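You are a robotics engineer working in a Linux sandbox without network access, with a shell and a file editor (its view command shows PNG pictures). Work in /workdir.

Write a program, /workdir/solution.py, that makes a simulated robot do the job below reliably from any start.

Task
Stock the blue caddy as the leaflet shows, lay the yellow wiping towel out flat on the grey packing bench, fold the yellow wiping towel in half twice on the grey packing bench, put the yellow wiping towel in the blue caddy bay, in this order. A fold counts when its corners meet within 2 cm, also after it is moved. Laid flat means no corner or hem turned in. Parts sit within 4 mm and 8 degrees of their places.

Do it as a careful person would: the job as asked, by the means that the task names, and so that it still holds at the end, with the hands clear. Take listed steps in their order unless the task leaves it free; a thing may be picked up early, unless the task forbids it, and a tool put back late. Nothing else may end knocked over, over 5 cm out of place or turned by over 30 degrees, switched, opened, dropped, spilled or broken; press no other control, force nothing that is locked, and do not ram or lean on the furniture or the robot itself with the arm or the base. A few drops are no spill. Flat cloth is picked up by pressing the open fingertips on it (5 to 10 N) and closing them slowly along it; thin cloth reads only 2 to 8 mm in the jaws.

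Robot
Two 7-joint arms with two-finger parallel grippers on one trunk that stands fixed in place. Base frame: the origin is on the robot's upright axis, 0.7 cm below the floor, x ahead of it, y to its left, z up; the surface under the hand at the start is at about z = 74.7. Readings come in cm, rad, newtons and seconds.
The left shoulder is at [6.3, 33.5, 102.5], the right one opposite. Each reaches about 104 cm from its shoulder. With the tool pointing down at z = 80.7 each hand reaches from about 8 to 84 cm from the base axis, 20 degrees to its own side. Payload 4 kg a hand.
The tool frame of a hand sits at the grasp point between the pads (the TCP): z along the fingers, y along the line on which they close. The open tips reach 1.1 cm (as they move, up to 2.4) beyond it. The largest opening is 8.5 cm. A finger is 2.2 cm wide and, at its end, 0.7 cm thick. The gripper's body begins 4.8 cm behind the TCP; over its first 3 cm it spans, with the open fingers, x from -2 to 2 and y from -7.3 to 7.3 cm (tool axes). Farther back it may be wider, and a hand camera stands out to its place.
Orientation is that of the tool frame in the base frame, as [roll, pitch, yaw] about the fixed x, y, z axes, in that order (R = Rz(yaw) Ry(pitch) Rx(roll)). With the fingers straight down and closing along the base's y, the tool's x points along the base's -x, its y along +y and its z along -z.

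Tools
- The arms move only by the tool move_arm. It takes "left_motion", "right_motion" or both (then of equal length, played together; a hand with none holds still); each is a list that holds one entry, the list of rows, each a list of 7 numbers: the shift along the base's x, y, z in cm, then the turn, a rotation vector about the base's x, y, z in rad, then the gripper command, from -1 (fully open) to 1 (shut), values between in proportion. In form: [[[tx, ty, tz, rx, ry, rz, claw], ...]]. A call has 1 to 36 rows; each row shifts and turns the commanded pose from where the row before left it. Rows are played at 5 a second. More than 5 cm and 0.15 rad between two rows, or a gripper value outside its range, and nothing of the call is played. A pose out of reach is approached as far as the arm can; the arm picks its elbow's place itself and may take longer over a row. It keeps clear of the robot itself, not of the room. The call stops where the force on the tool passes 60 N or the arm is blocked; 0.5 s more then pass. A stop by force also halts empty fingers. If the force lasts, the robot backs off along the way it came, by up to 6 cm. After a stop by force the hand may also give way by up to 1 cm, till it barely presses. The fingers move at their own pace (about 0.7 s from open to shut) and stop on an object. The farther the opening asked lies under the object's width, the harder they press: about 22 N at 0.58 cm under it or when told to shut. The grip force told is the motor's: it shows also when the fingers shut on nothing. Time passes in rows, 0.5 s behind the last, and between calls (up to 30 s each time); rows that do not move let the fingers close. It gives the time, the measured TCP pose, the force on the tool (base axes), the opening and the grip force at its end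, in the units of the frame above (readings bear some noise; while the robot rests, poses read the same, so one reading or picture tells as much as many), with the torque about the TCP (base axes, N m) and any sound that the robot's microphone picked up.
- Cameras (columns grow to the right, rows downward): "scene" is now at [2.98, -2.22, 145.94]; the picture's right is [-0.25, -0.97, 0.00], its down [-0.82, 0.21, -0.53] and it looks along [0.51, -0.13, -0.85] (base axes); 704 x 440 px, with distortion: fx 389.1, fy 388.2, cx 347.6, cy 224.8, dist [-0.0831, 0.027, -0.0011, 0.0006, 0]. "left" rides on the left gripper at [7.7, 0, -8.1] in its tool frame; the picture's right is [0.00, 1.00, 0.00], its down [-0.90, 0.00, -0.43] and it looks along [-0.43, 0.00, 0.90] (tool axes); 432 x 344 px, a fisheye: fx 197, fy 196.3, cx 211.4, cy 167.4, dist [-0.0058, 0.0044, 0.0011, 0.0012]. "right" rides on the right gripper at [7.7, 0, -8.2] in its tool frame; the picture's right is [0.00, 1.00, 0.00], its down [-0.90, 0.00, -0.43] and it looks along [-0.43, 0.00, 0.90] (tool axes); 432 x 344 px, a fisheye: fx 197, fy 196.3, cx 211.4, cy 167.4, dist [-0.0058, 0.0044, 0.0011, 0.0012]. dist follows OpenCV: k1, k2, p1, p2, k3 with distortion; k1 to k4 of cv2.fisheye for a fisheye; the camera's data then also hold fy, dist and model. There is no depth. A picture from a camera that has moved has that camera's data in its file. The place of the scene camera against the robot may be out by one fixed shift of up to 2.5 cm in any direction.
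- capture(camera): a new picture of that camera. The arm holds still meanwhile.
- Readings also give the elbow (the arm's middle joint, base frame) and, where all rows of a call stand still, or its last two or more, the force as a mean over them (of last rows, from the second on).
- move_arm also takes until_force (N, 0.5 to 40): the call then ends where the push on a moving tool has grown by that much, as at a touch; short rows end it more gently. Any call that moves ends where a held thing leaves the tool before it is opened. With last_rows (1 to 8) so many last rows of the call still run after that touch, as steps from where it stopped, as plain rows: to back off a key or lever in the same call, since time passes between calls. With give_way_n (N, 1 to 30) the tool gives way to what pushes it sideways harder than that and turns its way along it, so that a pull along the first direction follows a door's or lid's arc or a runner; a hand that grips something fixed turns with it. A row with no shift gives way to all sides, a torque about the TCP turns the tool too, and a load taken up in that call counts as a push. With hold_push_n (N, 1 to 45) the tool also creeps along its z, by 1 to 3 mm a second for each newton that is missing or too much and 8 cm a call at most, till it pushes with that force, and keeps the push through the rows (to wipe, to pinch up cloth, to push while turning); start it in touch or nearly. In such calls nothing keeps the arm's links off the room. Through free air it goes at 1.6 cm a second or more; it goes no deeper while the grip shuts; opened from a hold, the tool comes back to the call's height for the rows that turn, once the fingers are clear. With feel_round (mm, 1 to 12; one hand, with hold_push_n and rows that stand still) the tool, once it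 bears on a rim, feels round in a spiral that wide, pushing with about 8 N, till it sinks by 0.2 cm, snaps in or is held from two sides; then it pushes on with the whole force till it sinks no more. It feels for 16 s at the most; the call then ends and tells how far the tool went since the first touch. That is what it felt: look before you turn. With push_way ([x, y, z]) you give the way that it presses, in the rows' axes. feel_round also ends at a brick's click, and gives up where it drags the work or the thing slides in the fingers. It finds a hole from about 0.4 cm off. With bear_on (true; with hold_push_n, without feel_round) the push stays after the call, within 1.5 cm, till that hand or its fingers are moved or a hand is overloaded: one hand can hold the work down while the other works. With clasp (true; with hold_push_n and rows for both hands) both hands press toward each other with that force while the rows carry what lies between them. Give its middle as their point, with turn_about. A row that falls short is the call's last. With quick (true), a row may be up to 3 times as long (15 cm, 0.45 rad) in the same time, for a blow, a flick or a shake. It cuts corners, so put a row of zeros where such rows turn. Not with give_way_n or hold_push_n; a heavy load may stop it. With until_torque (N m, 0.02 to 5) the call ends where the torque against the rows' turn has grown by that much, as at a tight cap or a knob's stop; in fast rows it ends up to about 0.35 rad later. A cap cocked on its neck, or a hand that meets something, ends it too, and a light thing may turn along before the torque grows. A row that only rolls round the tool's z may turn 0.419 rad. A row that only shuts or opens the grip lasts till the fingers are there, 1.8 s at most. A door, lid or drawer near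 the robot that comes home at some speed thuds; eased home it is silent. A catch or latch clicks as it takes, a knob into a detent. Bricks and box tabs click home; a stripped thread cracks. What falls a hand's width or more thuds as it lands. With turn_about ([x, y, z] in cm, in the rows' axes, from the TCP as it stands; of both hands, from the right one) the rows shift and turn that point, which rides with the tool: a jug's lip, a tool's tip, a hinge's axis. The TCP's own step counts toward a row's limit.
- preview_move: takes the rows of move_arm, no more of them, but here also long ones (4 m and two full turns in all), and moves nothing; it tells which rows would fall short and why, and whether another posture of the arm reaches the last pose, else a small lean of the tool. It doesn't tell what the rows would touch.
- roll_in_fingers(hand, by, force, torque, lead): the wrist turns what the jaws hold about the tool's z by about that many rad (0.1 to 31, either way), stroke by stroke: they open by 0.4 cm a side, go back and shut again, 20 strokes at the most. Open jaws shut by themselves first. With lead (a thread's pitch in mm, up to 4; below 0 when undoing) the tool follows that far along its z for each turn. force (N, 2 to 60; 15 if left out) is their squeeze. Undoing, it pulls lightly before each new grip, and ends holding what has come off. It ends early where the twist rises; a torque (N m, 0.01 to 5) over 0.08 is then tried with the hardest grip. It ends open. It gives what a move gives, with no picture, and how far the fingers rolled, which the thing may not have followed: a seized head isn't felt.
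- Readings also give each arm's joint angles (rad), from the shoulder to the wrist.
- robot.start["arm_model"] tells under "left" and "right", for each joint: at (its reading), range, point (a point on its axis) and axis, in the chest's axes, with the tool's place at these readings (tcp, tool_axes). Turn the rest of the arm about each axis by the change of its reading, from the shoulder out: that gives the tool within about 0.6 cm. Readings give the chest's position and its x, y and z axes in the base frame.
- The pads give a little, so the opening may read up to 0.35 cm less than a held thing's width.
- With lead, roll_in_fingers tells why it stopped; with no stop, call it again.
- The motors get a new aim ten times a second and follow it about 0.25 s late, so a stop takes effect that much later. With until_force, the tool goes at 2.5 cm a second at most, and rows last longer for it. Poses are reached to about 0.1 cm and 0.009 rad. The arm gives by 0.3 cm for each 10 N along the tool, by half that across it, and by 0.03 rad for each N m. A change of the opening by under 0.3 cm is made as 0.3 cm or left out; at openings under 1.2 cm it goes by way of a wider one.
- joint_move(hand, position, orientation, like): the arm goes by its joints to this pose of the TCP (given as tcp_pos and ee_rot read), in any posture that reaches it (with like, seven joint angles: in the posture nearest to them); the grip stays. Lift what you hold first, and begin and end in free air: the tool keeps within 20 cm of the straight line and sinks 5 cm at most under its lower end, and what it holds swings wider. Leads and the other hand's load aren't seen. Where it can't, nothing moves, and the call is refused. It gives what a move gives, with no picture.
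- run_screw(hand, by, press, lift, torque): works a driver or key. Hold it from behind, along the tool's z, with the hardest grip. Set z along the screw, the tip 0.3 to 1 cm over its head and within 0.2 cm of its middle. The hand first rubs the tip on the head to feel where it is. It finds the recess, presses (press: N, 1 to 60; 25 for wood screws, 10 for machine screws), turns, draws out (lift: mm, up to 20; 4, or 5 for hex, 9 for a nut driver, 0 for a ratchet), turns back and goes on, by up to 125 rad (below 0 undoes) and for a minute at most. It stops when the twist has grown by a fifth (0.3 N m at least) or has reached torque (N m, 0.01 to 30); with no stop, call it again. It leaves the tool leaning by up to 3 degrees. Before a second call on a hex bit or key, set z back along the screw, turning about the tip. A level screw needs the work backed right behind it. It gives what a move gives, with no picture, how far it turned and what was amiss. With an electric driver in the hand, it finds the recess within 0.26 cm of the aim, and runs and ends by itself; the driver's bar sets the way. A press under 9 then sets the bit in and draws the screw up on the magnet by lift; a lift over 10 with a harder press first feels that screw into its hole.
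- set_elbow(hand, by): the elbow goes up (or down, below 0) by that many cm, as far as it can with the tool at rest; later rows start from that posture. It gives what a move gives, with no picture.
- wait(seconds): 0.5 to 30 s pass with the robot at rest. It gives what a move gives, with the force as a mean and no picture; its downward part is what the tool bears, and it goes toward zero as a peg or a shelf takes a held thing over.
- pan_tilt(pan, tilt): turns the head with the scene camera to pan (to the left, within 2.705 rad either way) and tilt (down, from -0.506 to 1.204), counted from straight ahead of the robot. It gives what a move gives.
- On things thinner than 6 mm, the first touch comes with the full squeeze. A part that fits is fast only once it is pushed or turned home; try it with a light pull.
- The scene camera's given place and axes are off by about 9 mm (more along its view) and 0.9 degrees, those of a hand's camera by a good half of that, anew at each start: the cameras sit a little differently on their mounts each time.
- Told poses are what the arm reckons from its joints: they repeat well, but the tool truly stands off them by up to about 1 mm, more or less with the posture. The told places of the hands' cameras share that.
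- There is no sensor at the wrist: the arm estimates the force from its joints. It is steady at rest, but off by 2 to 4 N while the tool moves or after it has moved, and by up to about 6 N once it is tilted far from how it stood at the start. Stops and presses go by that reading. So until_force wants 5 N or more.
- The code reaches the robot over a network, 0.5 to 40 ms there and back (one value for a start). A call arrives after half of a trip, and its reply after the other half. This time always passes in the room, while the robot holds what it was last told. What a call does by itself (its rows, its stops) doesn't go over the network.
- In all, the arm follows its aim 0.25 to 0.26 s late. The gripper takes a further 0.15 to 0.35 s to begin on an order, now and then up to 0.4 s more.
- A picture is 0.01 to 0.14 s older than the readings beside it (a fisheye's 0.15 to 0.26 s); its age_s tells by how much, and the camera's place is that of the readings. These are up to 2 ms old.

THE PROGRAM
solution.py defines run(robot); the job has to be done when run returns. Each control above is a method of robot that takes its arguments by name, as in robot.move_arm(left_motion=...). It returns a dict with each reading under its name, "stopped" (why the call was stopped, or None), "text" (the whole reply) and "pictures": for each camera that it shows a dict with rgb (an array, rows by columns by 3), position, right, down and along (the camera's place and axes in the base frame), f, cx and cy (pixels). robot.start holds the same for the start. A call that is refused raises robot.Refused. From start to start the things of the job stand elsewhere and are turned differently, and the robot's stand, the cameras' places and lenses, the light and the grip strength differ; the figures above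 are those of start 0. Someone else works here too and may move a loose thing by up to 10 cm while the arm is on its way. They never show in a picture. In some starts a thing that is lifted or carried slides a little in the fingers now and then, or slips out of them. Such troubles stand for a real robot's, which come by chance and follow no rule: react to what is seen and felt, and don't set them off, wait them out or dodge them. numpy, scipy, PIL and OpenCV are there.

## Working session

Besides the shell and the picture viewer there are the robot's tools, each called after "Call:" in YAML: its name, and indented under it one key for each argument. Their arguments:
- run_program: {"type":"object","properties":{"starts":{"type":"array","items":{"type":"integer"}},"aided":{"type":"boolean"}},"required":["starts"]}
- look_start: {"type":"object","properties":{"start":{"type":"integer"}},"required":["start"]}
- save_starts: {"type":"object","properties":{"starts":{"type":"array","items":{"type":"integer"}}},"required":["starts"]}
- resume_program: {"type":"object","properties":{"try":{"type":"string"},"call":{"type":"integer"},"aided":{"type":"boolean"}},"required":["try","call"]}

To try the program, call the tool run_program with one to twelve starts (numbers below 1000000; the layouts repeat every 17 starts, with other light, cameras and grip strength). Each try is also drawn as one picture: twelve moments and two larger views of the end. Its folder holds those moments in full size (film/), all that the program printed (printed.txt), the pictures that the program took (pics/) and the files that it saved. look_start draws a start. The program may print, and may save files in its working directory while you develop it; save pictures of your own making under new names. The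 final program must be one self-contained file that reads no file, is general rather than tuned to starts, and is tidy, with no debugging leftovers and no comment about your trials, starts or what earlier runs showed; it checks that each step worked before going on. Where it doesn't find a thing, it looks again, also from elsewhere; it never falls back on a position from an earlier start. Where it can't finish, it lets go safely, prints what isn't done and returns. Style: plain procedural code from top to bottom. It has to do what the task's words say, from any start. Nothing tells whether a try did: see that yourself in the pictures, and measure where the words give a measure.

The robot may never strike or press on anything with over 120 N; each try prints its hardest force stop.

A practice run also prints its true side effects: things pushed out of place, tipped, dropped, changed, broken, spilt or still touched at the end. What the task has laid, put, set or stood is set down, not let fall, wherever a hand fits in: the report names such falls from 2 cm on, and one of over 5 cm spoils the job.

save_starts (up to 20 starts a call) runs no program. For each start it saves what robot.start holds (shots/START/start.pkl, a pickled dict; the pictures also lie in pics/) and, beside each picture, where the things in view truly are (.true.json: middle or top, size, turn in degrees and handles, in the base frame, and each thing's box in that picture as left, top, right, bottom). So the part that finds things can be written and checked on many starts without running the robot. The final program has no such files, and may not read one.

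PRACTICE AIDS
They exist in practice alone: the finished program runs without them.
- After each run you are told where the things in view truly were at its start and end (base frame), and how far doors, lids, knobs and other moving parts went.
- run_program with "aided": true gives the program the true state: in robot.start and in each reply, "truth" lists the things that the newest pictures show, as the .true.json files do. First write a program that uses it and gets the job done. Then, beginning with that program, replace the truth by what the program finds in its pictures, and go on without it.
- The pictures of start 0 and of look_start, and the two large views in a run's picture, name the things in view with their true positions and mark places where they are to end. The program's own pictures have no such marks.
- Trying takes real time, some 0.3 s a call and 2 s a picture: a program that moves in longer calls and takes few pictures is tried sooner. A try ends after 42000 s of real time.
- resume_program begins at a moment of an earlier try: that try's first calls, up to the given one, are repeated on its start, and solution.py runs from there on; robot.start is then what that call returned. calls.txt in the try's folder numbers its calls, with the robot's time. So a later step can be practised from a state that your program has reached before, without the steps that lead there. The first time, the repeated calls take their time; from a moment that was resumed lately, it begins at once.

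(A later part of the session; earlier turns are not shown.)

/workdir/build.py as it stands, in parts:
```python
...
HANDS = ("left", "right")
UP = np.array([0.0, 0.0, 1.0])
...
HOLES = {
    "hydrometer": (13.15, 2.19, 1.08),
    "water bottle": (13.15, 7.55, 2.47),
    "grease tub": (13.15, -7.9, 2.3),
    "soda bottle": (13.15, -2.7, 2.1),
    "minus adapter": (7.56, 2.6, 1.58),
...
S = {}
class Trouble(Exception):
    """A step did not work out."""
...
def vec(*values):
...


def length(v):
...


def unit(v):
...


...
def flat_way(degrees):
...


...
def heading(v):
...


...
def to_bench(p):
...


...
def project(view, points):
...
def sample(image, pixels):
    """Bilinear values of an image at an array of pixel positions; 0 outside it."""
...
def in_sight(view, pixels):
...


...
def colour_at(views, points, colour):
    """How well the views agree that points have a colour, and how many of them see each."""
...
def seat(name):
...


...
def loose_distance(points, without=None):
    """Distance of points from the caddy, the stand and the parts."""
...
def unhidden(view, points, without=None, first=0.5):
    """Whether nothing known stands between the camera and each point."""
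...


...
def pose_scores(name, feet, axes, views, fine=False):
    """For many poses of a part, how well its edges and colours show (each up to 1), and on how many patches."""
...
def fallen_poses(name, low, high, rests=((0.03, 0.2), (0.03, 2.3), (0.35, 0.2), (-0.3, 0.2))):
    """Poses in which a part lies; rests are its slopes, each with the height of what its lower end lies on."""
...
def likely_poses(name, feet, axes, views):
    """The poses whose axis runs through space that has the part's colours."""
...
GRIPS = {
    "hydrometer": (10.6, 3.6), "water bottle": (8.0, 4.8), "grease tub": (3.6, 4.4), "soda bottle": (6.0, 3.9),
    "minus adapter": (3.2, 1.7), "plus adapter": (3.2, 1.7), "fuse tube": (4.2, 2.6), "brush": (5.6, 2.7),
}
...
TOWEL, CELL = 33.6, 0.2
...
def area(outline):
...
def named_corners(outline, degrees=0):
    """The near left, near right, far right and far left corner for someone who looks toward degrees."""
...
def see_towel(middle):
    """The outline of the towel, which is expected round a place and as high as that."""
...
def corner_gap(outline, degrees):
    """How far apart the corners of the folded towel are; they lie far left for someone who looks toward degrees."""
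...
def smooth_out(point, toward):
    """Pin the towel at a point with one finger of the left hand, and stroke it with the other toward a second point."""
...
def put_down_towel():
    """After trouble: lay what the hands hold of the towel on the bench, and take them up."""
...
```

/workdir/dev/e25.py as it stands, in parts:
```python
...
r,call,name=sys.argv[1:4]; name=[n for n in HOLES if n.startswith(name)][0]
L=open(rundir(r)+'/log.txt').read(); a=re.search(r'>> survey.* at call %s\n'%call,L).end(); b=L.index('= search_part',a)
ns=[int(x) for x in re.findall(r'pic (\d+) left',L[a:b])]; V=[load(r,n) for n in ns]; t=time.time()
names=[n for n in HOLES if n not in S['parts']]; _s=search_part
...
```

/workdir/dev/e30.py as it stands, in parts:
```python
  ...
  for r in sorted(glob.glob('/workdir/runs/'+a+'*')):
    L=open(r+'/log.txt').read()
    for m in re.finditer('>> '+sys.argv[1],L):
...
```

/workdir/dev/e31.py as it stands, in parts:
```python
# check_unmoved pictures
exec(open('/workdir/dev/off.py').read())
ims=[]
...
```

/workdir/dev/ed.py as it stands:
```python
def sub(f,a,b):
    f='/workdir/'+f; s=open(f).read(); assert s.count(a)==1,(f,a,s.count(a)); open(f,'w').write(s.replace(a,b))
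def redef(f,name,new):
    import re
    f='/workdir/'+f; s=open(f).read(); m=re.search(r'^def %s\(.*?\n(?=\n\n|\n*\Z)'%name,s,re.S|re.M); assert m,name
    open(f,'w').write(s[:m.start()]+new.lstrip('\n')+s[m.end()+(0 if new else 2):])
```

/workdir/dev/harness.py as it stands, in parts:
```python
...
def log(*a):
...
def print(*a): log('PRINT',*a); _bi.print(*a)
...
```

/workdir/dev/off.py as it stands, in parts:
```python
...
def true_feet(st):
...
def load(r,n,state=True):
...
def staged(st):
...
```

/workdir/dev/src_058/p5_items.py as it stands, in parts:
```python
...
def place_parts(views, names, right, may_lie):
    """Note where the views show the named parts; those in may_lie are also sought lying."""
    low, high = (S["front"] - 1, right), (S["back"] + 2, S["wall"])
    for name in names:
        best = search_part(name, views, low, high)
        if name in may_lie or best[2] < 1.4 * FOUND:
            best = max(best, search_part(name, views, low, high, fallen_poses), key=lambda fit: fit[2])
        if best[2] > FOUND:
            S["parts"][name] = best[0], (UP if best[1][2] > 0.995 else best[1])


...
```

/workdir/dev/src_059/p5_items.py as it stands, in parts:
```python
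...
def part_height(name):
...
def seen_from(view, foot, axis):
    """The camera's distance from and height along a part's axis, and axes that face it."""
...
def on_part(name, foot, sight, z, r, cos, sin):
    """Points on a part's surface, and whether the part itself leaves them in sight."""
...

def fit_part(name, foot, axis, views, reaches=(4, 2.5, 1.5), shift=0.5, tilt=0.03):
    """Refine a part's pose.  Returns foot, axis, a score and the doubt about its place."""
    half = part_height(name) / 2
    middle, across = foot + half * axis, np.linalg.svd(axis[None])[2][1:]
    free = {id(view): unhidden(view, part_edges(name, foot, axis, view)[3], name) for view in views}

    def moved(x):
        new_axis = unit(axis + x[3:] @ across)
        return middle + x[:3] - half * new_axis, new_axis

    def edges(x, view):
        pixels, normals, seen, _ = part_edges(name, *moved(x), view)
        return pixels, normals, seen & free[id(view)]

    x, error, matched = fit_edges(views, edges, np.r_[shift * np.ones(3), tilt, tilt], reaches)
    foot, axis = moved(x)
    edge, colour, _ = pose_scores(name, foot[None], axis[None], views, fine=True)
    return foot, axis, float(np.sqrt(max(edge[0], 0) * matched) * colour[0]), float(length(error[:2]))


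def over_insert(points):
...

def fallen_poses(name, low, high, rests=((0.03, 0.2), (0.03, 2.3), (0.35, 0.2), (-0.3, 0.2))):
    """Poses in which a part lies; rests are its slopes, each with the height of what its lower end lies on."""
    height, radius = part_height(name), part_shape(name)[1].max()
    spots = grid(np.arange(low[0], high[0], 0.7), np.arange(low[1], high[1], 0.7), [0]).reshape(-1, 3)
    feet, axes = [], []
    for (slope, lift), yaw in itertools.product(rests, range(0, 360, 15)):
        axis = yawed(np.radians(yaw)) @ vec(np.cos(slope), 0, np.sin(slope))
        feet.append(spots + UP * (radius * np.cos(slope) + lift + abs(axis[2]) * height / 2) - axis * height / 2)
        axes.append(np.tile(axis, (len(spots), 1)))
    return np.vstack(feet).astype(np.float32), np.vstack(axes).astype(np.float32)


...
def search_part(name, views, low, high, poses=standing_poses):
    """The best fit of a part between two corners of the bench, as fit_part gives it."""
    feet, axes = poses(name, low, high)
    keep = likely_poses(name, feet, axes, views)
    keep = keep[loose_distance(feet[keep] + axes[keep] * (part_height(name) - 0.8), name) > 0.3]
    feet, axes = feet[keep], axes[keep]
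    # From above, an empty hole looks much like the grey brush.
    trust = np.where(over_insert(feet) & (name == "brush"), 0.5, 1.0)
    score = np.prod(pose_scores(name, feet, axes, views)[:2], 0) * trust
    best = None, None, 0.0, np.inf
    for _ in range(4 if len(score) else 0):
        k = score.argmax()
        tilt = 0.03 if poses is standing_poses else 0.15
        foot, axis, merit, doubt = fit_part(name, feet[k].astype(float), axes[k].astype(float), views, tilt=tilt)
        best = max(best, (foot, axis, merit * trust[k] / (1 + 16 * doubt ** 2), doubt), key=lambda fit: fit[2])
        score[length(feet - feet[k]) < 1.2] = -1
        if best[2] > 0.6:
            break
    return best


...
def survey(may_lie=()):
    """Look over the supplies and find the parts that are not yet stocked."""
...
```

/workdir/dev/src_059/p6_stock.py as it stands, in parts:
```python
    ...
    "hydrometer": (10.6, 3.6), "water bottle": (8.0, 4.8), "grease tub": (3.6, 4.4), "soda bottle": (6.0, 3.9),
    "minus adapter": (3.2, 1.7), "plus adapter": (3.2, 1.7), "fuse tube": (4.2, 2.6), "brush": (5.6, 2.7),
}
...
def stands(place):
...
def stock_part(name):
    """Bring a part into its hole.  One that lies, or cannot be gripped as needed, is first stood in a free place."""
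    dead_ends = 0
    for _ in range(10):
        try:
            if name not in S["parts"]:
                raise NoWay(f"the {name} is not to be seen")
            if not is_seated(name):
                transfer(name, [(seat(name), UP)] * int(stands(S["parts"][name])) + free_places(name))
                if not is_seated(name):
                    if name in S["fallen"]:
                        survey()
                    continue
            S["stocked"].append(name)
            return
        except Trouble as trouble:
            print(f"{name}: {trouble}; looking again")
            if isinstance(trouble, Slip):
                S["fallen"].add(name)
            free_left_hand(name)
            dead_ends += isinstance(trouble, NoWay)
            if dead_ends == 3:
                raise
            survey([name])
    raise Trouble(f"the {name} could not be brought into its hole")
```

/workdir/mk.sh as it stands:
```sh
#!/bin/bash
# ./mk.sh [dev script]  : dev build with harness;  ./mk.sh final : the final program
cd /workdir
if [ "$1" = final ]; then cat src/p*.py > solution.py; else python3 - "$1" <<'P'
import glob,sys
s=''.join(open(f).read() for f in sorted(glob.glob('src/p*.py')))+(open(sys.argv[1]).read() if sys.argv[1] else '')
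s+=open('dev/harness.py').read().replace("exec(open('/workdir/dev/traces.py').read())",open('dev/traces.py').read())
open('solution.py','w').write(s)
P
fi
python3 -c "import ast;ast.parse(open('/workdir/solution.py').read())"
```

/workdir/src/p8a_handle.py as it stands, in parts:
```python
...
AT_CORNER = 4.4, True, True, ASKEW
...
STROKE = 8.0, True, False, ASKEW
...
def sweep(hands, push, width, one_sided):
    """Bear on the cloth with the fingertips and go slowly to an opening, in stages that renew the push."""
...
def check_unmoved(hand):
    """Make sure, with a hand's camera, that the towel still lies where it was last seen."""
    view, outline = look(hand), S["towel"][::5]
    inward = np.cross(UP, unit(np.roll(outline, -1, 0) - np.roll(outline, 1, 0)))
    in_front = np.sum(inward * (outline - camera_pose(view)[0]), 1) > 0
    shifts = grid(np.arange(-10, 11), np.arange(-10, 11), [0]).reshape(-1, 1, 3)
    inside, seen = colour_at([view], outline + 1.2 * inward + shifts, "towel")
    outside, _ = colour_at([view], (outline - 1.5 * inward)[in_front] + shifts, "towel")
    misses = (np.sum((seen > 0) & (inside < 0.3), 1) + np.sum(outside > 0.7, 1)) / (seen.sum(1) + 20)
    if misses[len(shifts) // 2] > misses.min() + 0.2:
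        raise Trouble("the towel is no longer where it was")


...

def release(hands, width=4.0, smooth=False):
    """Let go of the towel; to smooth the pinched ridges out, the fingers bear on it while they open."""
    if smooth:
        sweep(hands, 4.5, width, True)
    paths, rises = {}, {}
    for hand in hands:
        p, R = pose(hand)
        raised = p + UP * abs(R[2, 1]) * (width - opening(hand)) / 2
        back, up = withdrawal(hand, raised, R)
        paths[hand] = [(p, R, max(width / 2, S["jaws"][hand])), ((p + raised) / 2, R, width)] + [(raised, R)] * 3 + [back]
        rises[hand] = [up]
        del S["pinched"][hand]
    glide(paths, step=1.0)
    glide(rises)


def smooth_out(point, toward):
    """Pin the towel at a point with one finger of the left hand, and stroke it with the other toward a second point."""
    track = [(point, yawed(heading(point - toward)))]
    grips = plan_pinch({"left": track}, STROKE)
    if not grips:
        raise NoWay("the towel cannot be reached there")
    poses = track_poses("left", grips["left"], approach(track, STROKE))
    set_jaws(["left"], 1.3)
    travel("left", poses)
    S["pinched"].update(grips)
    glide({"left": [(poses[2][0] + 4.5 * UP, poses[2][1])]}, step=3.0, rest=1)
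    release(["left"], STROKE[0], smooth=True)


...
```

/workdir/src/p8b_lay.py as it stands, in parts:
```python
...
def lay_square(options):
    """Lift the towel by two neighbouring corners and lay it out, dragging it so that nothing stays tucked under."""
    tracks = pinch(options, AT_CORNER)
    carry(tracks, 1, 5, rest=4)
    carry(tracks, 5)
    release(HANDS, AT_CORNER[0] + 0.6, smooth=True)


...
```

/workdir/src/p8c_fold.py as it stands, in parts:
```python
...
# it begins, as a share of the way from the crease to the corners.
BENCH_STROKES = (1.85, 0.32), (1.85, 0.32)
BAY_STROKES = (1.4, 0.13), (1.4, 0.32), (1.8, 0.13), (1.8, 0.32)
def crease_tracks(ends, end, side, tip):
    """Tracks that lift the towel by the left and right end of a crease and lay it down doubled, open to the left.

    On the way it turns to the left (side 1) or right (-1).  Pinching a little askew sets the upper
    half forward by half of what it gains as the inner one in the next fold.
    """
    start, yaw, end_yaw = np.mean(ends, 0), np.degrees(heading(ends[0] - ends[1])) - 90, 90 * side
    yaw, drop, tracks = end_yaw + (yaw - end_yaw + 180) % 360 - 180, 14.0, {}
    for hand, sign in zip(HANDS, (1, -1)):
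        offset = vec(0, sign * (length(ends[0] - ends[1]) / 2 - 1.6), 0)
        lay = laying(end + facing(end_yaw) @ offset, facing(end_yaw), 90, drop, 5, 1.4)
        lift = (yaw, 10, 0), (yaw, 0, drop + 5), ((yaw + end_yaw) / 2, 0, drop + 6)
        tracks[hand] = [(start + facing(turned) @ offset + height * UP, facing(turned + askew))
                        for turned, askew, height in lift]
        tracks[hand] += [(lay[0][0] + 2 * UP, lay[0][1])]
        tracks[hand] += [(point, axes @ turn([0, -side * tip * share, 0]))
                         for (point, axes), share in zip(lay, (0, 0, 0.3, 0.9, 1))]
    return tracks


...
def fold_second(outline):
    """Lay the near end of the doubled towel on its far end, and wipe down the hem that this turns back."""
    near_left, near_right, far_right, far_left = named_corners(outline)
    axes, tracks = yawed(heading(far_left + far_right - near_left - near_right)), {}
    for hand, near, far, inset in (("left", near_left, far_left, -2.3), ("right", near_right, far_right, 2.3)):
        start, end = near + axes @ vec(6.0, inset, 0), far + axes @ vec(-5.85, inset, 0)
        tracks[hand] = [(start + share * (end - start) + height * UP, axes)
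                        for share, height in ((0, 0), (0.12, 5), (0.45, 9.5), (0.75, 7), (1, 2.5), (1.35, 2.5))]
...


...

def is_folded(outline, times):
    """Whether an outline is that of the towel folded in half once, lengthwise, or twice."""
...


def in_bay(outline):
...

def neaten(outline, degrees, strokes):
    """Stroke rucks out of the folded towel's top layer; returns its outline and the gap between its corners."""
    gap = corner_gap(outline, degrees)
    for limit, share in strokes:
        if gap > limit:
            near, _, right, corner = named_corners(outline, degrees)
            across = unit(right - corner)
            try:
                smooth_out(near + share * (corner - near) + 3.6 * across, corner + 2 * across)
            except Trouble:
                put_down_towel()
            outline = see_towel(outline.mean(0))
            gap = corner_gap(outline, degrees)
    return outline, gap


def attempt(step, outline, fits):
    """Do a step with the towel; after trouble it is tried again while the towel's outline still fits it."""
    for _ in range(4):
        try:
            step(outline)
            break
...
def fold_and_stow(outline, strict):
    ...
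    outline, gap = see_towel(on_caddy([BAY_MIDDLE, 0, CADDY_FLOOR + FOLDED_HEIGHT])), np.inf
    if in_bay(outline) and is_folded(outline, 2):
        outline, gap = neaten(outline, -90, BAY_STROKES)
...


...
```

View /workdir/v/a.png

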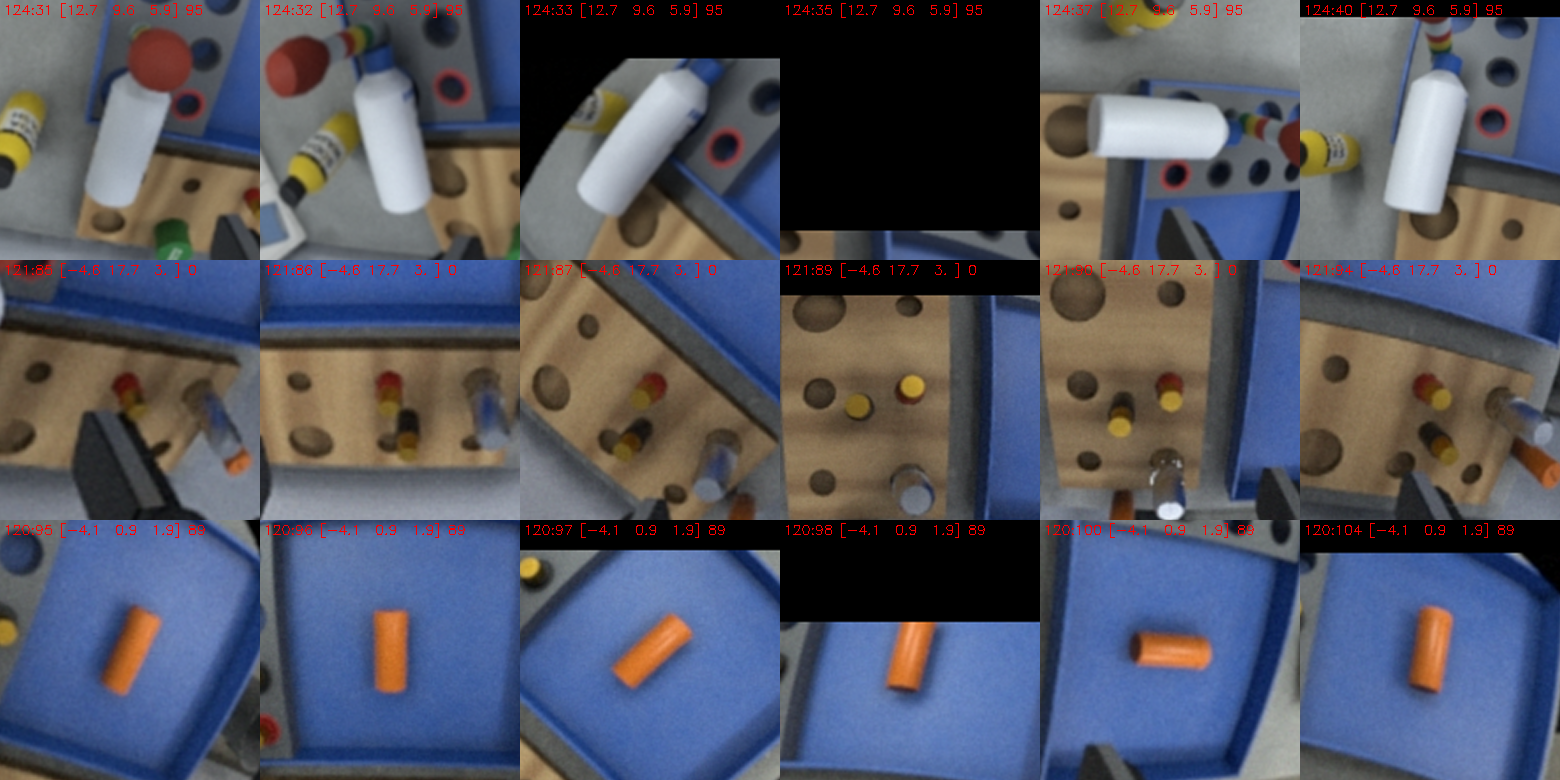

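```bash
cd /workdir && cat > /tmp/e.py <<'E'
exec(open('/workdir/dev/ed.py').read())
I='src/p5_items.py'; K='src/p6_stock.py'; A='src/p8a_handle.py'; B='src/p8b_lay.py'; C='src/p8c_fold.py'
sub(I,'''def fit_part(name''','''def redness(foot, axis, views):
    """How much redder than green the sleeve of an adapter is, in each view that shows it."""
    values = []
    for view in views:
        sight = seen_from(view, foot, axis)
        points = on_part("plus adapter", foot, sight, vec(2.0, 2.3, 2.3), 1.05, vec(1, 0.9, 0.9), vec(0, 0.4, -0.4))[0]
        pixels = project(view, points)
        if sight[0] > 0.3 * abs(sight[1]) and np.all(in_sight(view, pixels) & unhidden(view, points, first=1.0)):
            red, green, _ = sample(view["rgb"], pixels).mean(0)
            values.append((red - green) / (red + green + 0.1))
    return values


def fit_part(name''')
E
python3 /tmp/e.py; cat > dev/e32.py <<'E'
exec(open('/workdir/dev/off.py').read())
out={'plus adapter':[],'minus adapter':[]}
for a in sys.argv[1:]:
  for r in sorted(glob.glob('runs/'+a+'*')):
    L=open(r+'/log.txt').read(); m=re.search(r'>> survey',L)
    ns=[int(x) for x in re.findall(r'pic (\d+) left',L[m.end():L.index('= search_part',m.end())])]; V=[load(r[5:],n) for n in ns]; load(r[5:],ns[-1]+1)
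    for n in out:
        x=redness(*S['parts'][n],V); out[n].append('%.2f/%d'%(np.median(x),len(x)))
    for n in out:
        m=re.search('PLAN '+n[:4],L)
        if m:
            V=[load(r[5:],int(k)) for k in re.findall(r'pic (\d+) left',L[m.end():])[:2]]
            if n in S['parts']: out[n][-1]+=str(np.round(redness(*S['parts'][n],V),2))
for n in out: print(n,' '.join(out[n]).replace('0.','.'))
E
python3 dev/e32.py 058 060
```

```text
plus adapter .49/4 .48/6 .49/5 .50/7 .40/5 .48/7 .46/7 .47/6 .50/7 .43/5 .50/7 .42/4 .48/7[.43 .53] .49/4[.39 .5 ] .47/6[.39 .51] .47/3[.46] .32/5[.31 .35] .49/7[.09 .07] .44/5[.33 .44] .42/5[.32 .43] .47/7 .48/7[.37 .48] .48/3[.47 .52] .47/7[.34 .45]
minus adapter .04/7 .06/6 .08/4 .04/7 .03/4 .10/6 .04/7 .01/4 .02/4 .09/5 .03/6 .04/6 .05/3[.04 .05] .05/7[.01 .01] .07/5[.08 .05] .03/3[.03 .01] .09/4[.11 .07] .02/5[.01 .03] -.01/6[.03 .01] .02/5[.01 .  ] .09/6 .03/7[.02 .01] .09/5[.07 .09] .00/4[.01 .  ]
```

```bash
cd /workdir && cat > /tmp/e.py <<'E'
exec(open('/workdir/dev/ed.py').read())
I='src/p5_items.py'; K='src/p6_stock.py'; A='src/p8a_handle.py'; B='src/p8b_lay.py'; C='src/p8c_fold.py'
redef(I,'redness','''
def is_other_adapter(name, foot, axis, views):
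    """Whether what looks like one of the adapters has the other one's sleeve, black for red or red for black."""
    redness = []
    for view in views if "adapter" in name and not (over_insert(foot) and foot[2] < 1.5) else ():
        sight = away, height, _ = seen_from(view, foot, axis)
        points = on_part(name, foot, sight, vec(2.0, 2.3, 2.3), 1.05, vec(1, 0.9, 0.9), vec(0, 0.4, -0.4))[0]
        pixels = project(view, points)
        if away > 0.3 * abs(height) and np.all(in_sight(view, pixels) & unhidden(view, points, name)):
            red, green, _ = sample(view["rgb"], pixels).mean(0)
            redness.append((red - green) / (red + green + 0.1))
    return bool(redness) and (np.median(redness) > 0.2) != (name == "plus adapter")
''')
sub(I,'''    return foot, axis, float(np.sqrt(max(edge[0], 0) * matched) * colour[0]), float(length(error[:2]))''',
'''    score = np.sqrt(max(edge[0], 0) * matched) * colour[0] * (0.2 if is_other_adapter(name, foot, axis, views) else 1)
    return foot, axis, float(score), float(length(error[:2]))''')
sub(I,"rests=((0.03, 0.2), (0.03, 2.3), (0.35, 0.2), (-0.3, 0.2))","rests=((0.03, 0.2), (0.03, 2.0), (0.0, 3.3), (0.35, 0.2), (-0.3, 0.2))")
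sub(K,'''                    if name in S["fallen"]:
                        survey()''','''                    if name in S["fallen"] and stands(S["parts"][name]):
                        survey()''')
# towel
sub(A,'''    """Make sure, with a hand's camera, that the towel still lies where it was last seen."""
''','''    """Make sure, with a hand's camera, that the towel still lies where it was seen; it is not doubted twice running."""
    if "towel" in S["doubted"]:
        S["doubted"].remove("towel")
        return
''')
sub(A,'''        raise Trouble("the towel is no longer''','''        S["doubted"].append("towel")
        raise Trouble("the towel is no longer''')
sub(A,'''def release(hands, width=4.0, smooth=False):
    """Let go of the towel; to smooth the pinched ridges out, the fingers bear on it while they open."""
    if smooth:
        sweep(hands, 4.5, width, True)
''','''def release(hands, width=4.0, push=0.0):
    """Let go of the towel; to smooth ridges out, the fingers may bear on it with a push while they open."""
    if push:
        sweep(hands, push, width, True)
''')
sub(A,'''release(["left"], STROKE[0], smooth=True)''','''release(["left"], STROKE[0], push=8)''')
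sub(B,"release(HANDS, AT_CORNER[0] + 0.6, smooth=True)","release(HANDS, AT_CORNER[0] + 0.6, push=4.5)")
sub(C,"lift = (yaw, 10, 0),","lift = (yaw, 14, 0),")
E
python3 /tmp/e.py; python3 dev/e25.py 060_start124 90 water | cut -c1-400;  python3 dev/e25.py 060_start121 260 minus | cut -c1-400; W=150 dev/lg.sh 060_start116 366 378
```

```text
   (array([39.62,  1.98,  0.39]), array([ 0.01, -0.04,  1.  ]), np.float64(0.08827092118944363), 0.07568876733258542)
   (array([16.56, -8.62,  2.87]), array([-1.  ,  0.02,  0.02]), np.float64(0.17620097617897165), 0.06713021351067439)
   (array([40.7 ,  6.85,  5.07]), array([ 0.06, -0.98, -0.17]), np.float64(0.15481757693244247), 0.09060825326751903)
   (array([15.93, -5.84,  5.35]), array([-0.91, -0.31, -0.28]), np.float64(0.17277575439883572), 0.05938258044769996)
grease tub [ 0.  -0.  -0.2] 0 0; soda bottle [ 0.  -0.1 -0.1] 0 0; minus adapter [-0.  -0.1 -0. ] 0 0; plus adapter [ 0.  -0.1 -0. ] 0 0; fuse tube [ 0.3 -0.2  0. ] 0 0; brush [ 0.1 -0.1 -0. ] 0 0; 17s
   (array([-6.16, 21.69,  1.98]), array([ 0.01, -0.  ,  1.  ]), np.float64(0.4795357283769611), 0.029595072391612652)
   (array([6.23, 3.61, 3.94]), array([ 0.8 , -0.57,  0.18]), np.float64(0.08074175061193022), 0.06059843152931909)
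   (array([8.13, 2.91, 3.74]), array([-0.86, -0.02, -0.5 ]), np.float64(0.10431167868724135), 0.07034982314229096)
minus adapter [-0.1  0.1 -0. ] 0 0; plus adapter [ 0.   0.1 -0.1] 0 0; fuse tube [ 0.1  0.  -0. ] 0 0; brush [ 0.  0. -0.] 0 0; 8s
(array([1.26, 0.  , 5.69]), array([-0.28,  0.  , -0.96]), 1.7) (array([7.56, 2.57, 0.5 ]), array([0., 0., 1.])) [-6.51 21.59  7.8 ] (15,16)
#366 t799 l [-11.55 -21.92 4.31] R(31,-0,-0) F [1 0 3] w .76 q3 -.32 
#367 t807 l [-5.65 .88 5.88] R(0,-0,34) F [3 3 2] w .68 q3 -.30 
#368 t810 l [-5.7 6.93 4.83] R(0,0,0) F [1 1 2] w .68 q3 -.49 
#369 t813 l [-5.7 6.87 8.23] R(0,0,-0) F [1 -1 0] w 3.36 q3 -.64 
#370 set_e t814 l [-5.74 6.86 8.2 ] R(0,0,-0) F [0 -1 1] w 3.36 q3 -.48 
!! NOTE 370 left hand out of reach, approached as far as the arm can: row 1
#371 set_e t815 r [-4.42 -67.52 34. ] R(-198,0,-0) F [0 2 -1] w 7.00 q3 .54 
!! NOTE 371 right hand out of reach, approached as far as the arm can: row 1
#372 t817 l [-5.72 6.9 19.43] R(0,-0,0) F [0 0 2] w 3.36 q3 -.69 
#373 set_e t818 l [-5.69 6.88 19.4 ] R(0,-0,0) F [0 0 2] w 3.36 q3 -.69 
!! NOTE 373 left hand out of reach, approached as far as the arm can: row 1
#374 set_e t818 r [-4.42 -67.52 34. ] R(-198,0,-0) F [0 1 -1] w 7.00 q3 .54 
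!! NOTE 374 right hand out of reach, approached as far as the arm can: row 1
= stow -> None [.4s]
#375 t819 r [-4.41 -67.62 33.99] R(-198,0,-0) F [0 1 -1] w 7.00 q3 .54 
#376 set_e t820 l [-5.69 6.88 19.4 ] R(0,-0,0) F [0 0 2] w 3.36 q3 -.69 
!! NOTE 376 left hand out of reach, approached as far as the arm can: row 1
#377 set_e t821 r [-4.41 -67.62 33.99] R(-198,0,-0) F [0 1 -1] w 7.00 q3 .54 
!! NOTE 377 right hand out of reach, approached as far as the arm can: row 1
#378 t826 l [-15.69 4.95 25.04] R(-205,-15,-0) F [1 1 2] w 3.36 q3 -.56 Traceback (most recent call last):
  File "/workdir/dev/e25.py", line 15, in <module>
    hold,end,poses=plan_transfer(name,[(seat(name),UP)]*int(stands(S['parts'][name]))+free_places(name)); print(hold,end,poses[1][0],RR(poses[1][1]))
                                                                   ~~~~~~~~~~^^^^^^
KeyError: 'water bottle'
```

```bash
cd /workdir && cat > /tmp/t.py <<'E'
exec(open('/workdir/dev/off.py').read())
r='060_start124'; name='water bottle'; V=[load(r,n) for n in range(31,41)]
ax=unit(vec(0,-1,-.09)); foot=vec(12.7,9.6,5.9)-6.7*ax
f=fit_part(name,foot,ax,V,tilt=.15); print(f, pose_scores(name,f[0][None],f[1][None],V), loose_distance((f[0]+12.6*f[1])[None]))
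feet,axes=fallen_poses(name,(-21,-18),(41,32)); k=likely_poses(name,feet,axes,V); d=length(feet-f[0])+length(feet+13*axes-f[0]-13*f[1]); print(len(feet),len(k),d.min(),d[k].min())
j=np.argsort(d)[:5]; print(np.prod(pose_scores(name,feet[j],axes[j],V)[:2],0)); sc=np.prod(pose_scores(name,feet[k],axes[k],V)[:2],0); print(np.sort(sc)[-5:])
print([colour_at(V,(f[0]+a*f[1])[None],c)[0] for a,c in ((2.5,'white'),(7.7,'white'),(12.2,'blue'),(13,'blue'))])
for v in V[:3]+V[-2:]:
    print([sample(v['rgb'],project(v,p[None])).round(2) for p in (f[0]+5*f[1],vec(25,5,0),vec(20,0,0))])
E
python3 /tmp/t.py
```

```text
(array([13.11, 16.16,  6.43]), array([-0.05, -1.  , -0.07]), 0.6869863911357268, 0.02487346161806962) (array([0.62]), array([0.86]), array([89.])) [-0.17]
768960 107151 1.238179463542202 1.238179463542202
[0.4  0.28 0.29 0.23 0.14]
[0.13 0.14 0.15 0.29 0.4 ]
[array([1.], dtype=float32), array([1.], dtype=float32), array([0.41], dtype=float32), array([0.81], dtype=float32)]
[array([[1.07, 1.09, 1.11]], dtype=float32), array([[0.9 , 0.89, 0.85]], dtype=float32), array([[0.91, 0.9 , 0.87]], dtype=float32)]
[array([[1.53, 1.54, 1.55]], dtype=float32), array([[0.57, 0.24, 0.2 ]], dtype=float32), array([[0.91, 0.91, 0.89]], dtype=float32)]
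[array([[1.32, 1.32, 1.32]], dtype=float32), array([[0., 0., 0.]], dtype=float32), array([[0., 0., 0.]], dtype=float32)]
[array([[1.29, 1.3 , 1.29]], dtype=float32), array([[0.9 , 0.9 , 0.87]], dtype=float32), array([[0.86, 0.87, 0.84]], dtype=float32)]
[array([[1.55, 1.55, 1.54]], dtype=float32), array([[0.98, 0.97, 0.92]], dtype=float32), array([[1.  , 0.99, 0.95]], dtype=float32)]
```

```bash
cd /workdir && cat > /tmp/e.py <<'E'
exec(open('/workdir/dev/ed.py').read())
I='src/p5_items.py'
sub(I,"feet[keep] + axes[keep] * (part_height(name) - 0.8), name) > 0.3]","feet[keep] + axes[keep] * 0.75 * part_height(name), name) > 0.1]")
E
python3 /tmp/e.py; python3 dev/e25.py 060_start124 90 water | cut -c1-400; cat dev/d10.py; ls runs/060_start116/ck*; cat dev/d9.py 2>/dev/null | head -30
```

```text
   (array([39.62,  1.98,  0.39]), array([ 0.01, -0.04,  1.  ]), np.float64(0.08827092118944363), 0.07568876733258542)
   (array([13.11, 16.16,  6.42]), array([-0.05, -1.  , -0.07]), np.float64(0.6774938295507953), 0.02474846736319843)
   (array([40.7 ,  6.85,  5.07]), array([ 0.06, -0.98, -0.17]), np.float64(0.15481757693244247), 0.09060825326751903)
water bottle [ 0.1 -0.1  0. ] 94 95; grease tub [ 0.  -0.  -0.2] 0 0; soda bottle [ 0.  -0.1 -0.1] 0 0; minus adapter [-0.  -0.1 -0. ] 0 0; plus adapter [ 0.  -0.1 -0. ] 0 0; fuse tube [ 0.3 -0.2  0. ] 0 0; brush [ 0.1 -0.1 -0. ] 0 0; 17s
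(array([-6.31,  0.  , -1.27]), array([0.94, 0.  , 0.34]), np.float64(4.824078048780487)) (array([-3.99,  7.69,  2.92]), array([-0., -1.,  0.])) [12.79  9.75  6.93] (87,-16)
def dev_run(robot):
    global glide
    begin(robot); find_bearings(); survey()
    rng=np.random.default_rng(int(abs(robot.start['left_tcp_pos'][0])*1000)); todo=list(rng.choice(list(HOLES),3,replace=False)); real=glide; now=[None]
    def glide(paths,step=4.0,**k):
        P=paths.get('left',[])
        if S['hold'] is not None and len(P)>4 and now[0] in todo and step==2.0:
            todo.remove(now[0]); i=int(rng.uniform(.25,.9)*len(P)); hold=S['hold']; S['hold']=None; log('DROP',now[0],P[i][0]+P[i][1]@hold[0])
            Q=[(p+UP*min(1.0*j,2.5),R) for j,(p,R) in enumerate(P)]
            real({'left':Q[:max(i-2,1)]+[(*q,hold[2]+1) for q in Q[max(i-2,1):i+1]]},3.0); S['hold']=hold; real({'left':[(*pose('left'),0.)]}) if 0 else 0
            S['hold']=None; raise Slip('dropped on purpose')
        return real(paths,step,**k)
    for name in HOLES:
        now[0]=name
        try: stock_part(name)
        except Trouble as t: print('GAVE UP',t)
    park("left"); look("scene")
runs/060_start116/ck105.pkl
runs/060_start116/ck128.pkl
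runs/060_start116/ck150.pkl
runs/060_start116/ck174.pkl
runs/060_start116/ck194.pkl
runs/060_start116/ck218.pkl
runs/060_start116/ck223.pkl
runs/060_start116/ck23.pkl
runs/060_start116/ck281.pkl
runs/060_start116/ck309.pkl
runs/060_start116/ck330.pkl
runs/060_start116/ck355.pkl
runs/060_start116/ck43.pkl
runs/060_start116/ck64.pkl
runs/060_start116/ck84.pkl
def f2carry(outline):
    near_left, near_right, far_right, far_left = named_corners(outline)
    axes, tracks = yawed(heading(far_left + far_right - near_left - near_right)), {}
    for hand, near, far, inset in (("left", near_left, far_left, -2.3), ("right", near_right, far_right, 2.3)):
        start, end = near + axes @ vec(S["f"], inset, 0), far + axes @ vec(S["over"] - S["f"], inset + S["side"], 0)
        tracks[hand] = [(start + share * (end - start) + height * UP, axes) for share, height in ((0, 0), (0.12, 5), (0.45, 9.5), (0.75, 7), (1, S['ez']), (1.4, 2.5))]
    carry(pinch([tracks], AT_END), 1, -1, step=1.3)
    return {hand: track[:-1] for hand, track in tracks.items()}
def snap(tag,hands=HANDS):
    n=[look(h)['n'] for h in hands]; look('scene'); c=to_bench(_D['truth']['yellow wiping towel']['own_corners'])[_D['order'][0]]; res('%s%s L1(%.1f %.1f)'%(tag,n,*c[:2]))
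def wipe_steps(tracks,stroke):
    for ahead,height,width,*pic in stroke:
        paths={}
        for hand,track in tracks.items():
            (end,axes),grip=track[-1],S['pinched'][hand]
            p, R = tip_pose(hand, (end + (ahead + width / 2) * axes[:, 0]) * [1, 1, 0] + height * UP, axes @ grip)
            p += width / 2 * (R @ grip[0] - axes[:, 0]) + (tip_reach(0) - tip_reach(width)) * R[:, 2]+0.75 * abs(R[2, 1]) * UP
            paths[hand]=[(p,R,width)]
        with contextlib.suppress(Slip): glide(paths,step=1.0,rest=1)
        if pic: snap('a%.1f'%ahead)
def dev_run(robot):
    _D['film']=False; ck,q=eval(pop()); resume(robot,*ck); S.update(DEF); S.update(over=-.3,ez=2.5,v=4,push=5); S.update(q)
    look('scene'); res('f1'); tr=f2carry(S['towel']); snap('laid')
    wipe_steps(tr,S['stroke']); S['pinched'].clear(); glide({hand: withdrawal(hand, *pose(hand)) for hand in tr})
    park('right'); o=see_towel(S['site']+vec(8,0,0),height=1.4); res('f2')
    if S.get('irons'): iron(o,0,S['irons'])
```

```bash
cd /workdir; cat > /tmp/t.py <<'E'
exec(open('/workdir/dev/off.py').read())
for st in (30,13,14):
    staged(st); F=true_feet(st); m=S['arms']
    sh={h:to_bench(np.array(S['reading']['chest position'])+m[h]['point'][1]) for h in HANDS}; print(st,sh,np.degrees(heading(S['axes'][:,0])))
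    for n in HOLES: print('  ',n,F[n][:2],'%.0f %.0f'%tuple(length((F[n]+UP*GRIPS[n][0]-sh[h])) for h in HANDS),'hole %.0f'%length(seat(n)+UP*GRIPS[n][0]-sh['left']),end=';')
    print()
E
python3 /tmp/t.py 2>&1 | grep -v Warn; ls shots | wc -l; ls shots/30/pics
```

```text
30 {'left': array([-75.18,  -2.06,  28.09]), 'right': array([-39.1 , -58.38,  28.09])} -33.0
   hydrometer [ 3.54 17.68] 83 89 hole 90;   water bottle [33.39 18.35] 112 107 hole 91;   grease tub [ 3.63 25.25] 87 97 hole 92;   soda bottle [21.78 14.02] 101 97 hole 91;   minus adapter [-16.95  29.41] 71 94 hole 86;   plus adapter [-18.59  20.  ] 66 85 hole 87;   fuse tube [-4.38 25.29] 79 94 hole 86;   brush [-12.41  17.82] 69 84 hole 86;
13 {'left': array([-39.2 ,  -1.98,  28.88]), 'right': array([-52.58, -67.49,  28.88])} 12.0
   hydrometer [ 3.64 17.63] 50 104 hole 55;   water bottle [33.45 18.35] 78 123 hole 57;   grease tub [ 3.64 25.3 ] 57 111 hole 58;   soda bottle [21.8  14.07] 67 113 hole 57;   minus adapter [-16.85  29.45] 46 106 hole 53;   plus adapter [-18.55  19.99] 40 97 hole 54;   fuse tube [-4.32 25.35] 50 107 hole 53;   brush [-12.38  17.76] 40 97 hole 52;
14 {'left': array([-35.36,  13.08,  28.87]), 'right': array([-44.34, -53.21,  28.87])} 8.0
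   hydrometer [ 3.5  17.69] 43 87 hole 53;   water bottle [27.38 18.07] 66 103 hole 53;   grease tub [ 3.45 25.27] 48 95 hole 58;   soda bottle [19.51 20.28] 60 100 hole 56;   minus adapter [-2.9 30.4] 45 97 hole 51;   plus adapter [-17.3   24.95] 34 87 hole 50;   fuse tube [-4.53 25.28] 41 91 hole 54;   brush [-19.47  15.26] 28 76 hole 51;
100
000_left.json
000_left.png
000_left.true.json
000_right.json
000_right.png
000_right.true.json
000_scene.json
000_scene.png
000_scene.true.json
```

```bash
cd /workdir && cat > /tmp/e.py <<'E'
exec(open('/workdir/dev/ed.py').read())
C='src/p8c_fold.py'
sub(C,"vec(-5.85, inset, 0)","vec(-5.7, inset, 0)")
sub(C,"BENCH_STROKES = (1.85, 0.32), (1.85, 0.32)","BENCH_STROKES = (1.85, 0.32), (1.85, 0.13), (2.0, 0.32)")
redef(C,'is_folded','''
def is_folded(outline, times, slack=2.0):
    """Whether an outline is that of the towel folded in half once, lengthwise, or twice."""
    corners = named_corners(outline)
    sides, due = length(corners - np.roll(corners, 1, 0)), TOWEL / vec(times, 2, times, 2)
    return np.abs(sides - due).max() < slack and abs(area(outline) / due[0] / due[1] - 0.98) < 0.055 * slack
''')
sub(C,"if in_bay(outline) and is_folded(outline, 2):","if in_bay(outline) and is_folded(outline, 2, slack=3.2):")
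redef(C,'neaten','''
def neaten(outline, degrees, strokes):
    """Stroke rucks out of the folded towel's top layer; returns its outline and the gap between its corners.

    Upper layers that are stroked too far hide the lowest corner, which then lies where the outline's first did.
    """
    gap, corners = corner_gap(outline, degrees), named_corners(outline, degrees)
    lowest, onward = corners[3], unit(corners[3] - corners[0])
    for limit, share in strokes:
        near, _, right, corner = named_corners(outline, degrees)
        if gap > limit and (corner - lowest) @ onward < 1.0:
            across = unit(right - corner)
            try:
                smooth_out(near + share * (corner - near) + 3.6 * across, corner + 2 * across)
            except Trouble:
                put_down_towel()
            outline = see_towel(outline.mean(0))
            gap = corner_gap(outline, degrees)
    near_shift, _, _, corner_shift = (named_corners(outline, degrees) - corners) @ onward
    return outline, max(gap, min(corner_shift + 0.5, 3 * (corner_shift - near_shift)))
''')
E
python3 /tmp/e.py; cat > /tmp/t.py <<'E'
import re,glob,numpy as np
for r in sorted(glob.glob('/workdir/runs/060*')):
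    L=open(r+'/log.txt').read(); first=None; s=''
    for m in re.finditer(r'(>> )|QUAD \S+ ([^\n]*)\n(?:(?!QUAD|>>).*\n)*?RES ([bB])\d+ est\S+ x\((.*?)\)',L):
        if m[1]: first=None; continue
        c=np.array(re.findall(r'[-\d.]+',m[2]),float).reshape(4,2); w=np.array([1,0]) if m[3]=='b' else np.array([0,-1]); l=np.array([-w[1],w[0]])
        a=np.array([c[np.argmax(c@(l-w))]@w,c[np.argmax(c@(l+w))]@w]); x=max(map(float,m[4].split()))
        if first is None: first=a; s+=' |%s %.1f'%(m[3],x)
        else: s+=' [near %.1f corner %.1f true %.1f]'%(*(a-first),x)
    print(r[-3:],s)
E
python3 /tmp/t.py
```

```text
116  |b 1.0 |B 0.7 [near 1.7 corner 2.0 true 2.6] [near 2.2 corner 2.4 true 2.9]
117  |b 0.2 |b 0.3 |B 0.4 [near 1.3 corner 0.2 true 0.5] [near 1.2 corner 0.2 true 0.6] [near 1.7 corner 0.2 true 0.6] [near 1.6 corner 0.5 true 0.8]
118  |b 0.8 [near 1.8 corner 1.5 true 1.0] [near 2.4 corner 2.1 true 1.0] |b 1.0 [near 0.5 corner 0.4 true 1.1] [near 1.3 corner 1.2 true 1.1] |B 0.3 [near 0.7 corner 0.0 true 0.5] [near 1.3 corner 0.1 true 0.7] [near 2.9 corner 0.5 true 0.9]
119  |b 0.3 |B 0.3 [near 0.7 corner 1.0 true 1.4]
120 
121  |b 0.4 |B 0.8 [near 1.5 corner 2.1 true 2.6]
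122  |b 1.0 [near 1.8 corner 1.5 true 1.1] |B 1.0 [near 1.2 corner 1.1 true 1.8] [near 1.5 corner 1.5 true 2.4] [near 2.0 corner 1.6 true 2.3] [near 2.0 corner 2.0 true 2.4]
123  |b 0.5 |B 0.5 [near 1.2 corner 0.1 true 0.7]
124 
125  |b 0.8 |B 0.9 [near 0.6 corner 0.2 true 1.1]
126  |b 0.4 |B 0.4 [near 2.6 corner 0.5 true 0.8]
127  |b 0.7 |B 0.8 [near 1.2 corner 0.5 true 1.1]
```

```bash
cd /workdir && cat > /tmp/e.py <<'E'
exec(open('/workdir/dev/ed.py').read())
C='src/p8c_fold.py'
redef(C,'neaten','''
def neaten(outline, degrees, strokes):
    """Stroke rucks out of the folded towel's top layer; returns its outline and the gap between its corners.

    In the bay the lowest layer stays put, so an outline that creeps onward hides that layer's corner.
    """
    gap, lowest = corner_gap(outline, degrees), named_corners(outline, degrees)[3] - 0.6 * flat_way(degrees)
    for limit, share in strokes:
        if gap > limit:
            near, _, right, corner = named_corners(outline, degrees)
            across = unit(right - corner)
            try:
                smooth_out(near + share * (corner - near) + 3.6 * across, corner + 2 * across)
            except Trouble:
                put_down_towel()
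            outline = see_towel(outline.mean(0))
            gap = corner_gap(outline, degrees)
            overhang = (named_corners(outline, degrees)[3] - lowest) @ flat_way(degrees)
            if in_bay(outline) and overhang > 1.6:
                return outline, max(gap, overhang)
    return outline, gap
''')
E
python3 /tmp/e.py; ./mk.sh ""
```

```text
(no output)
```

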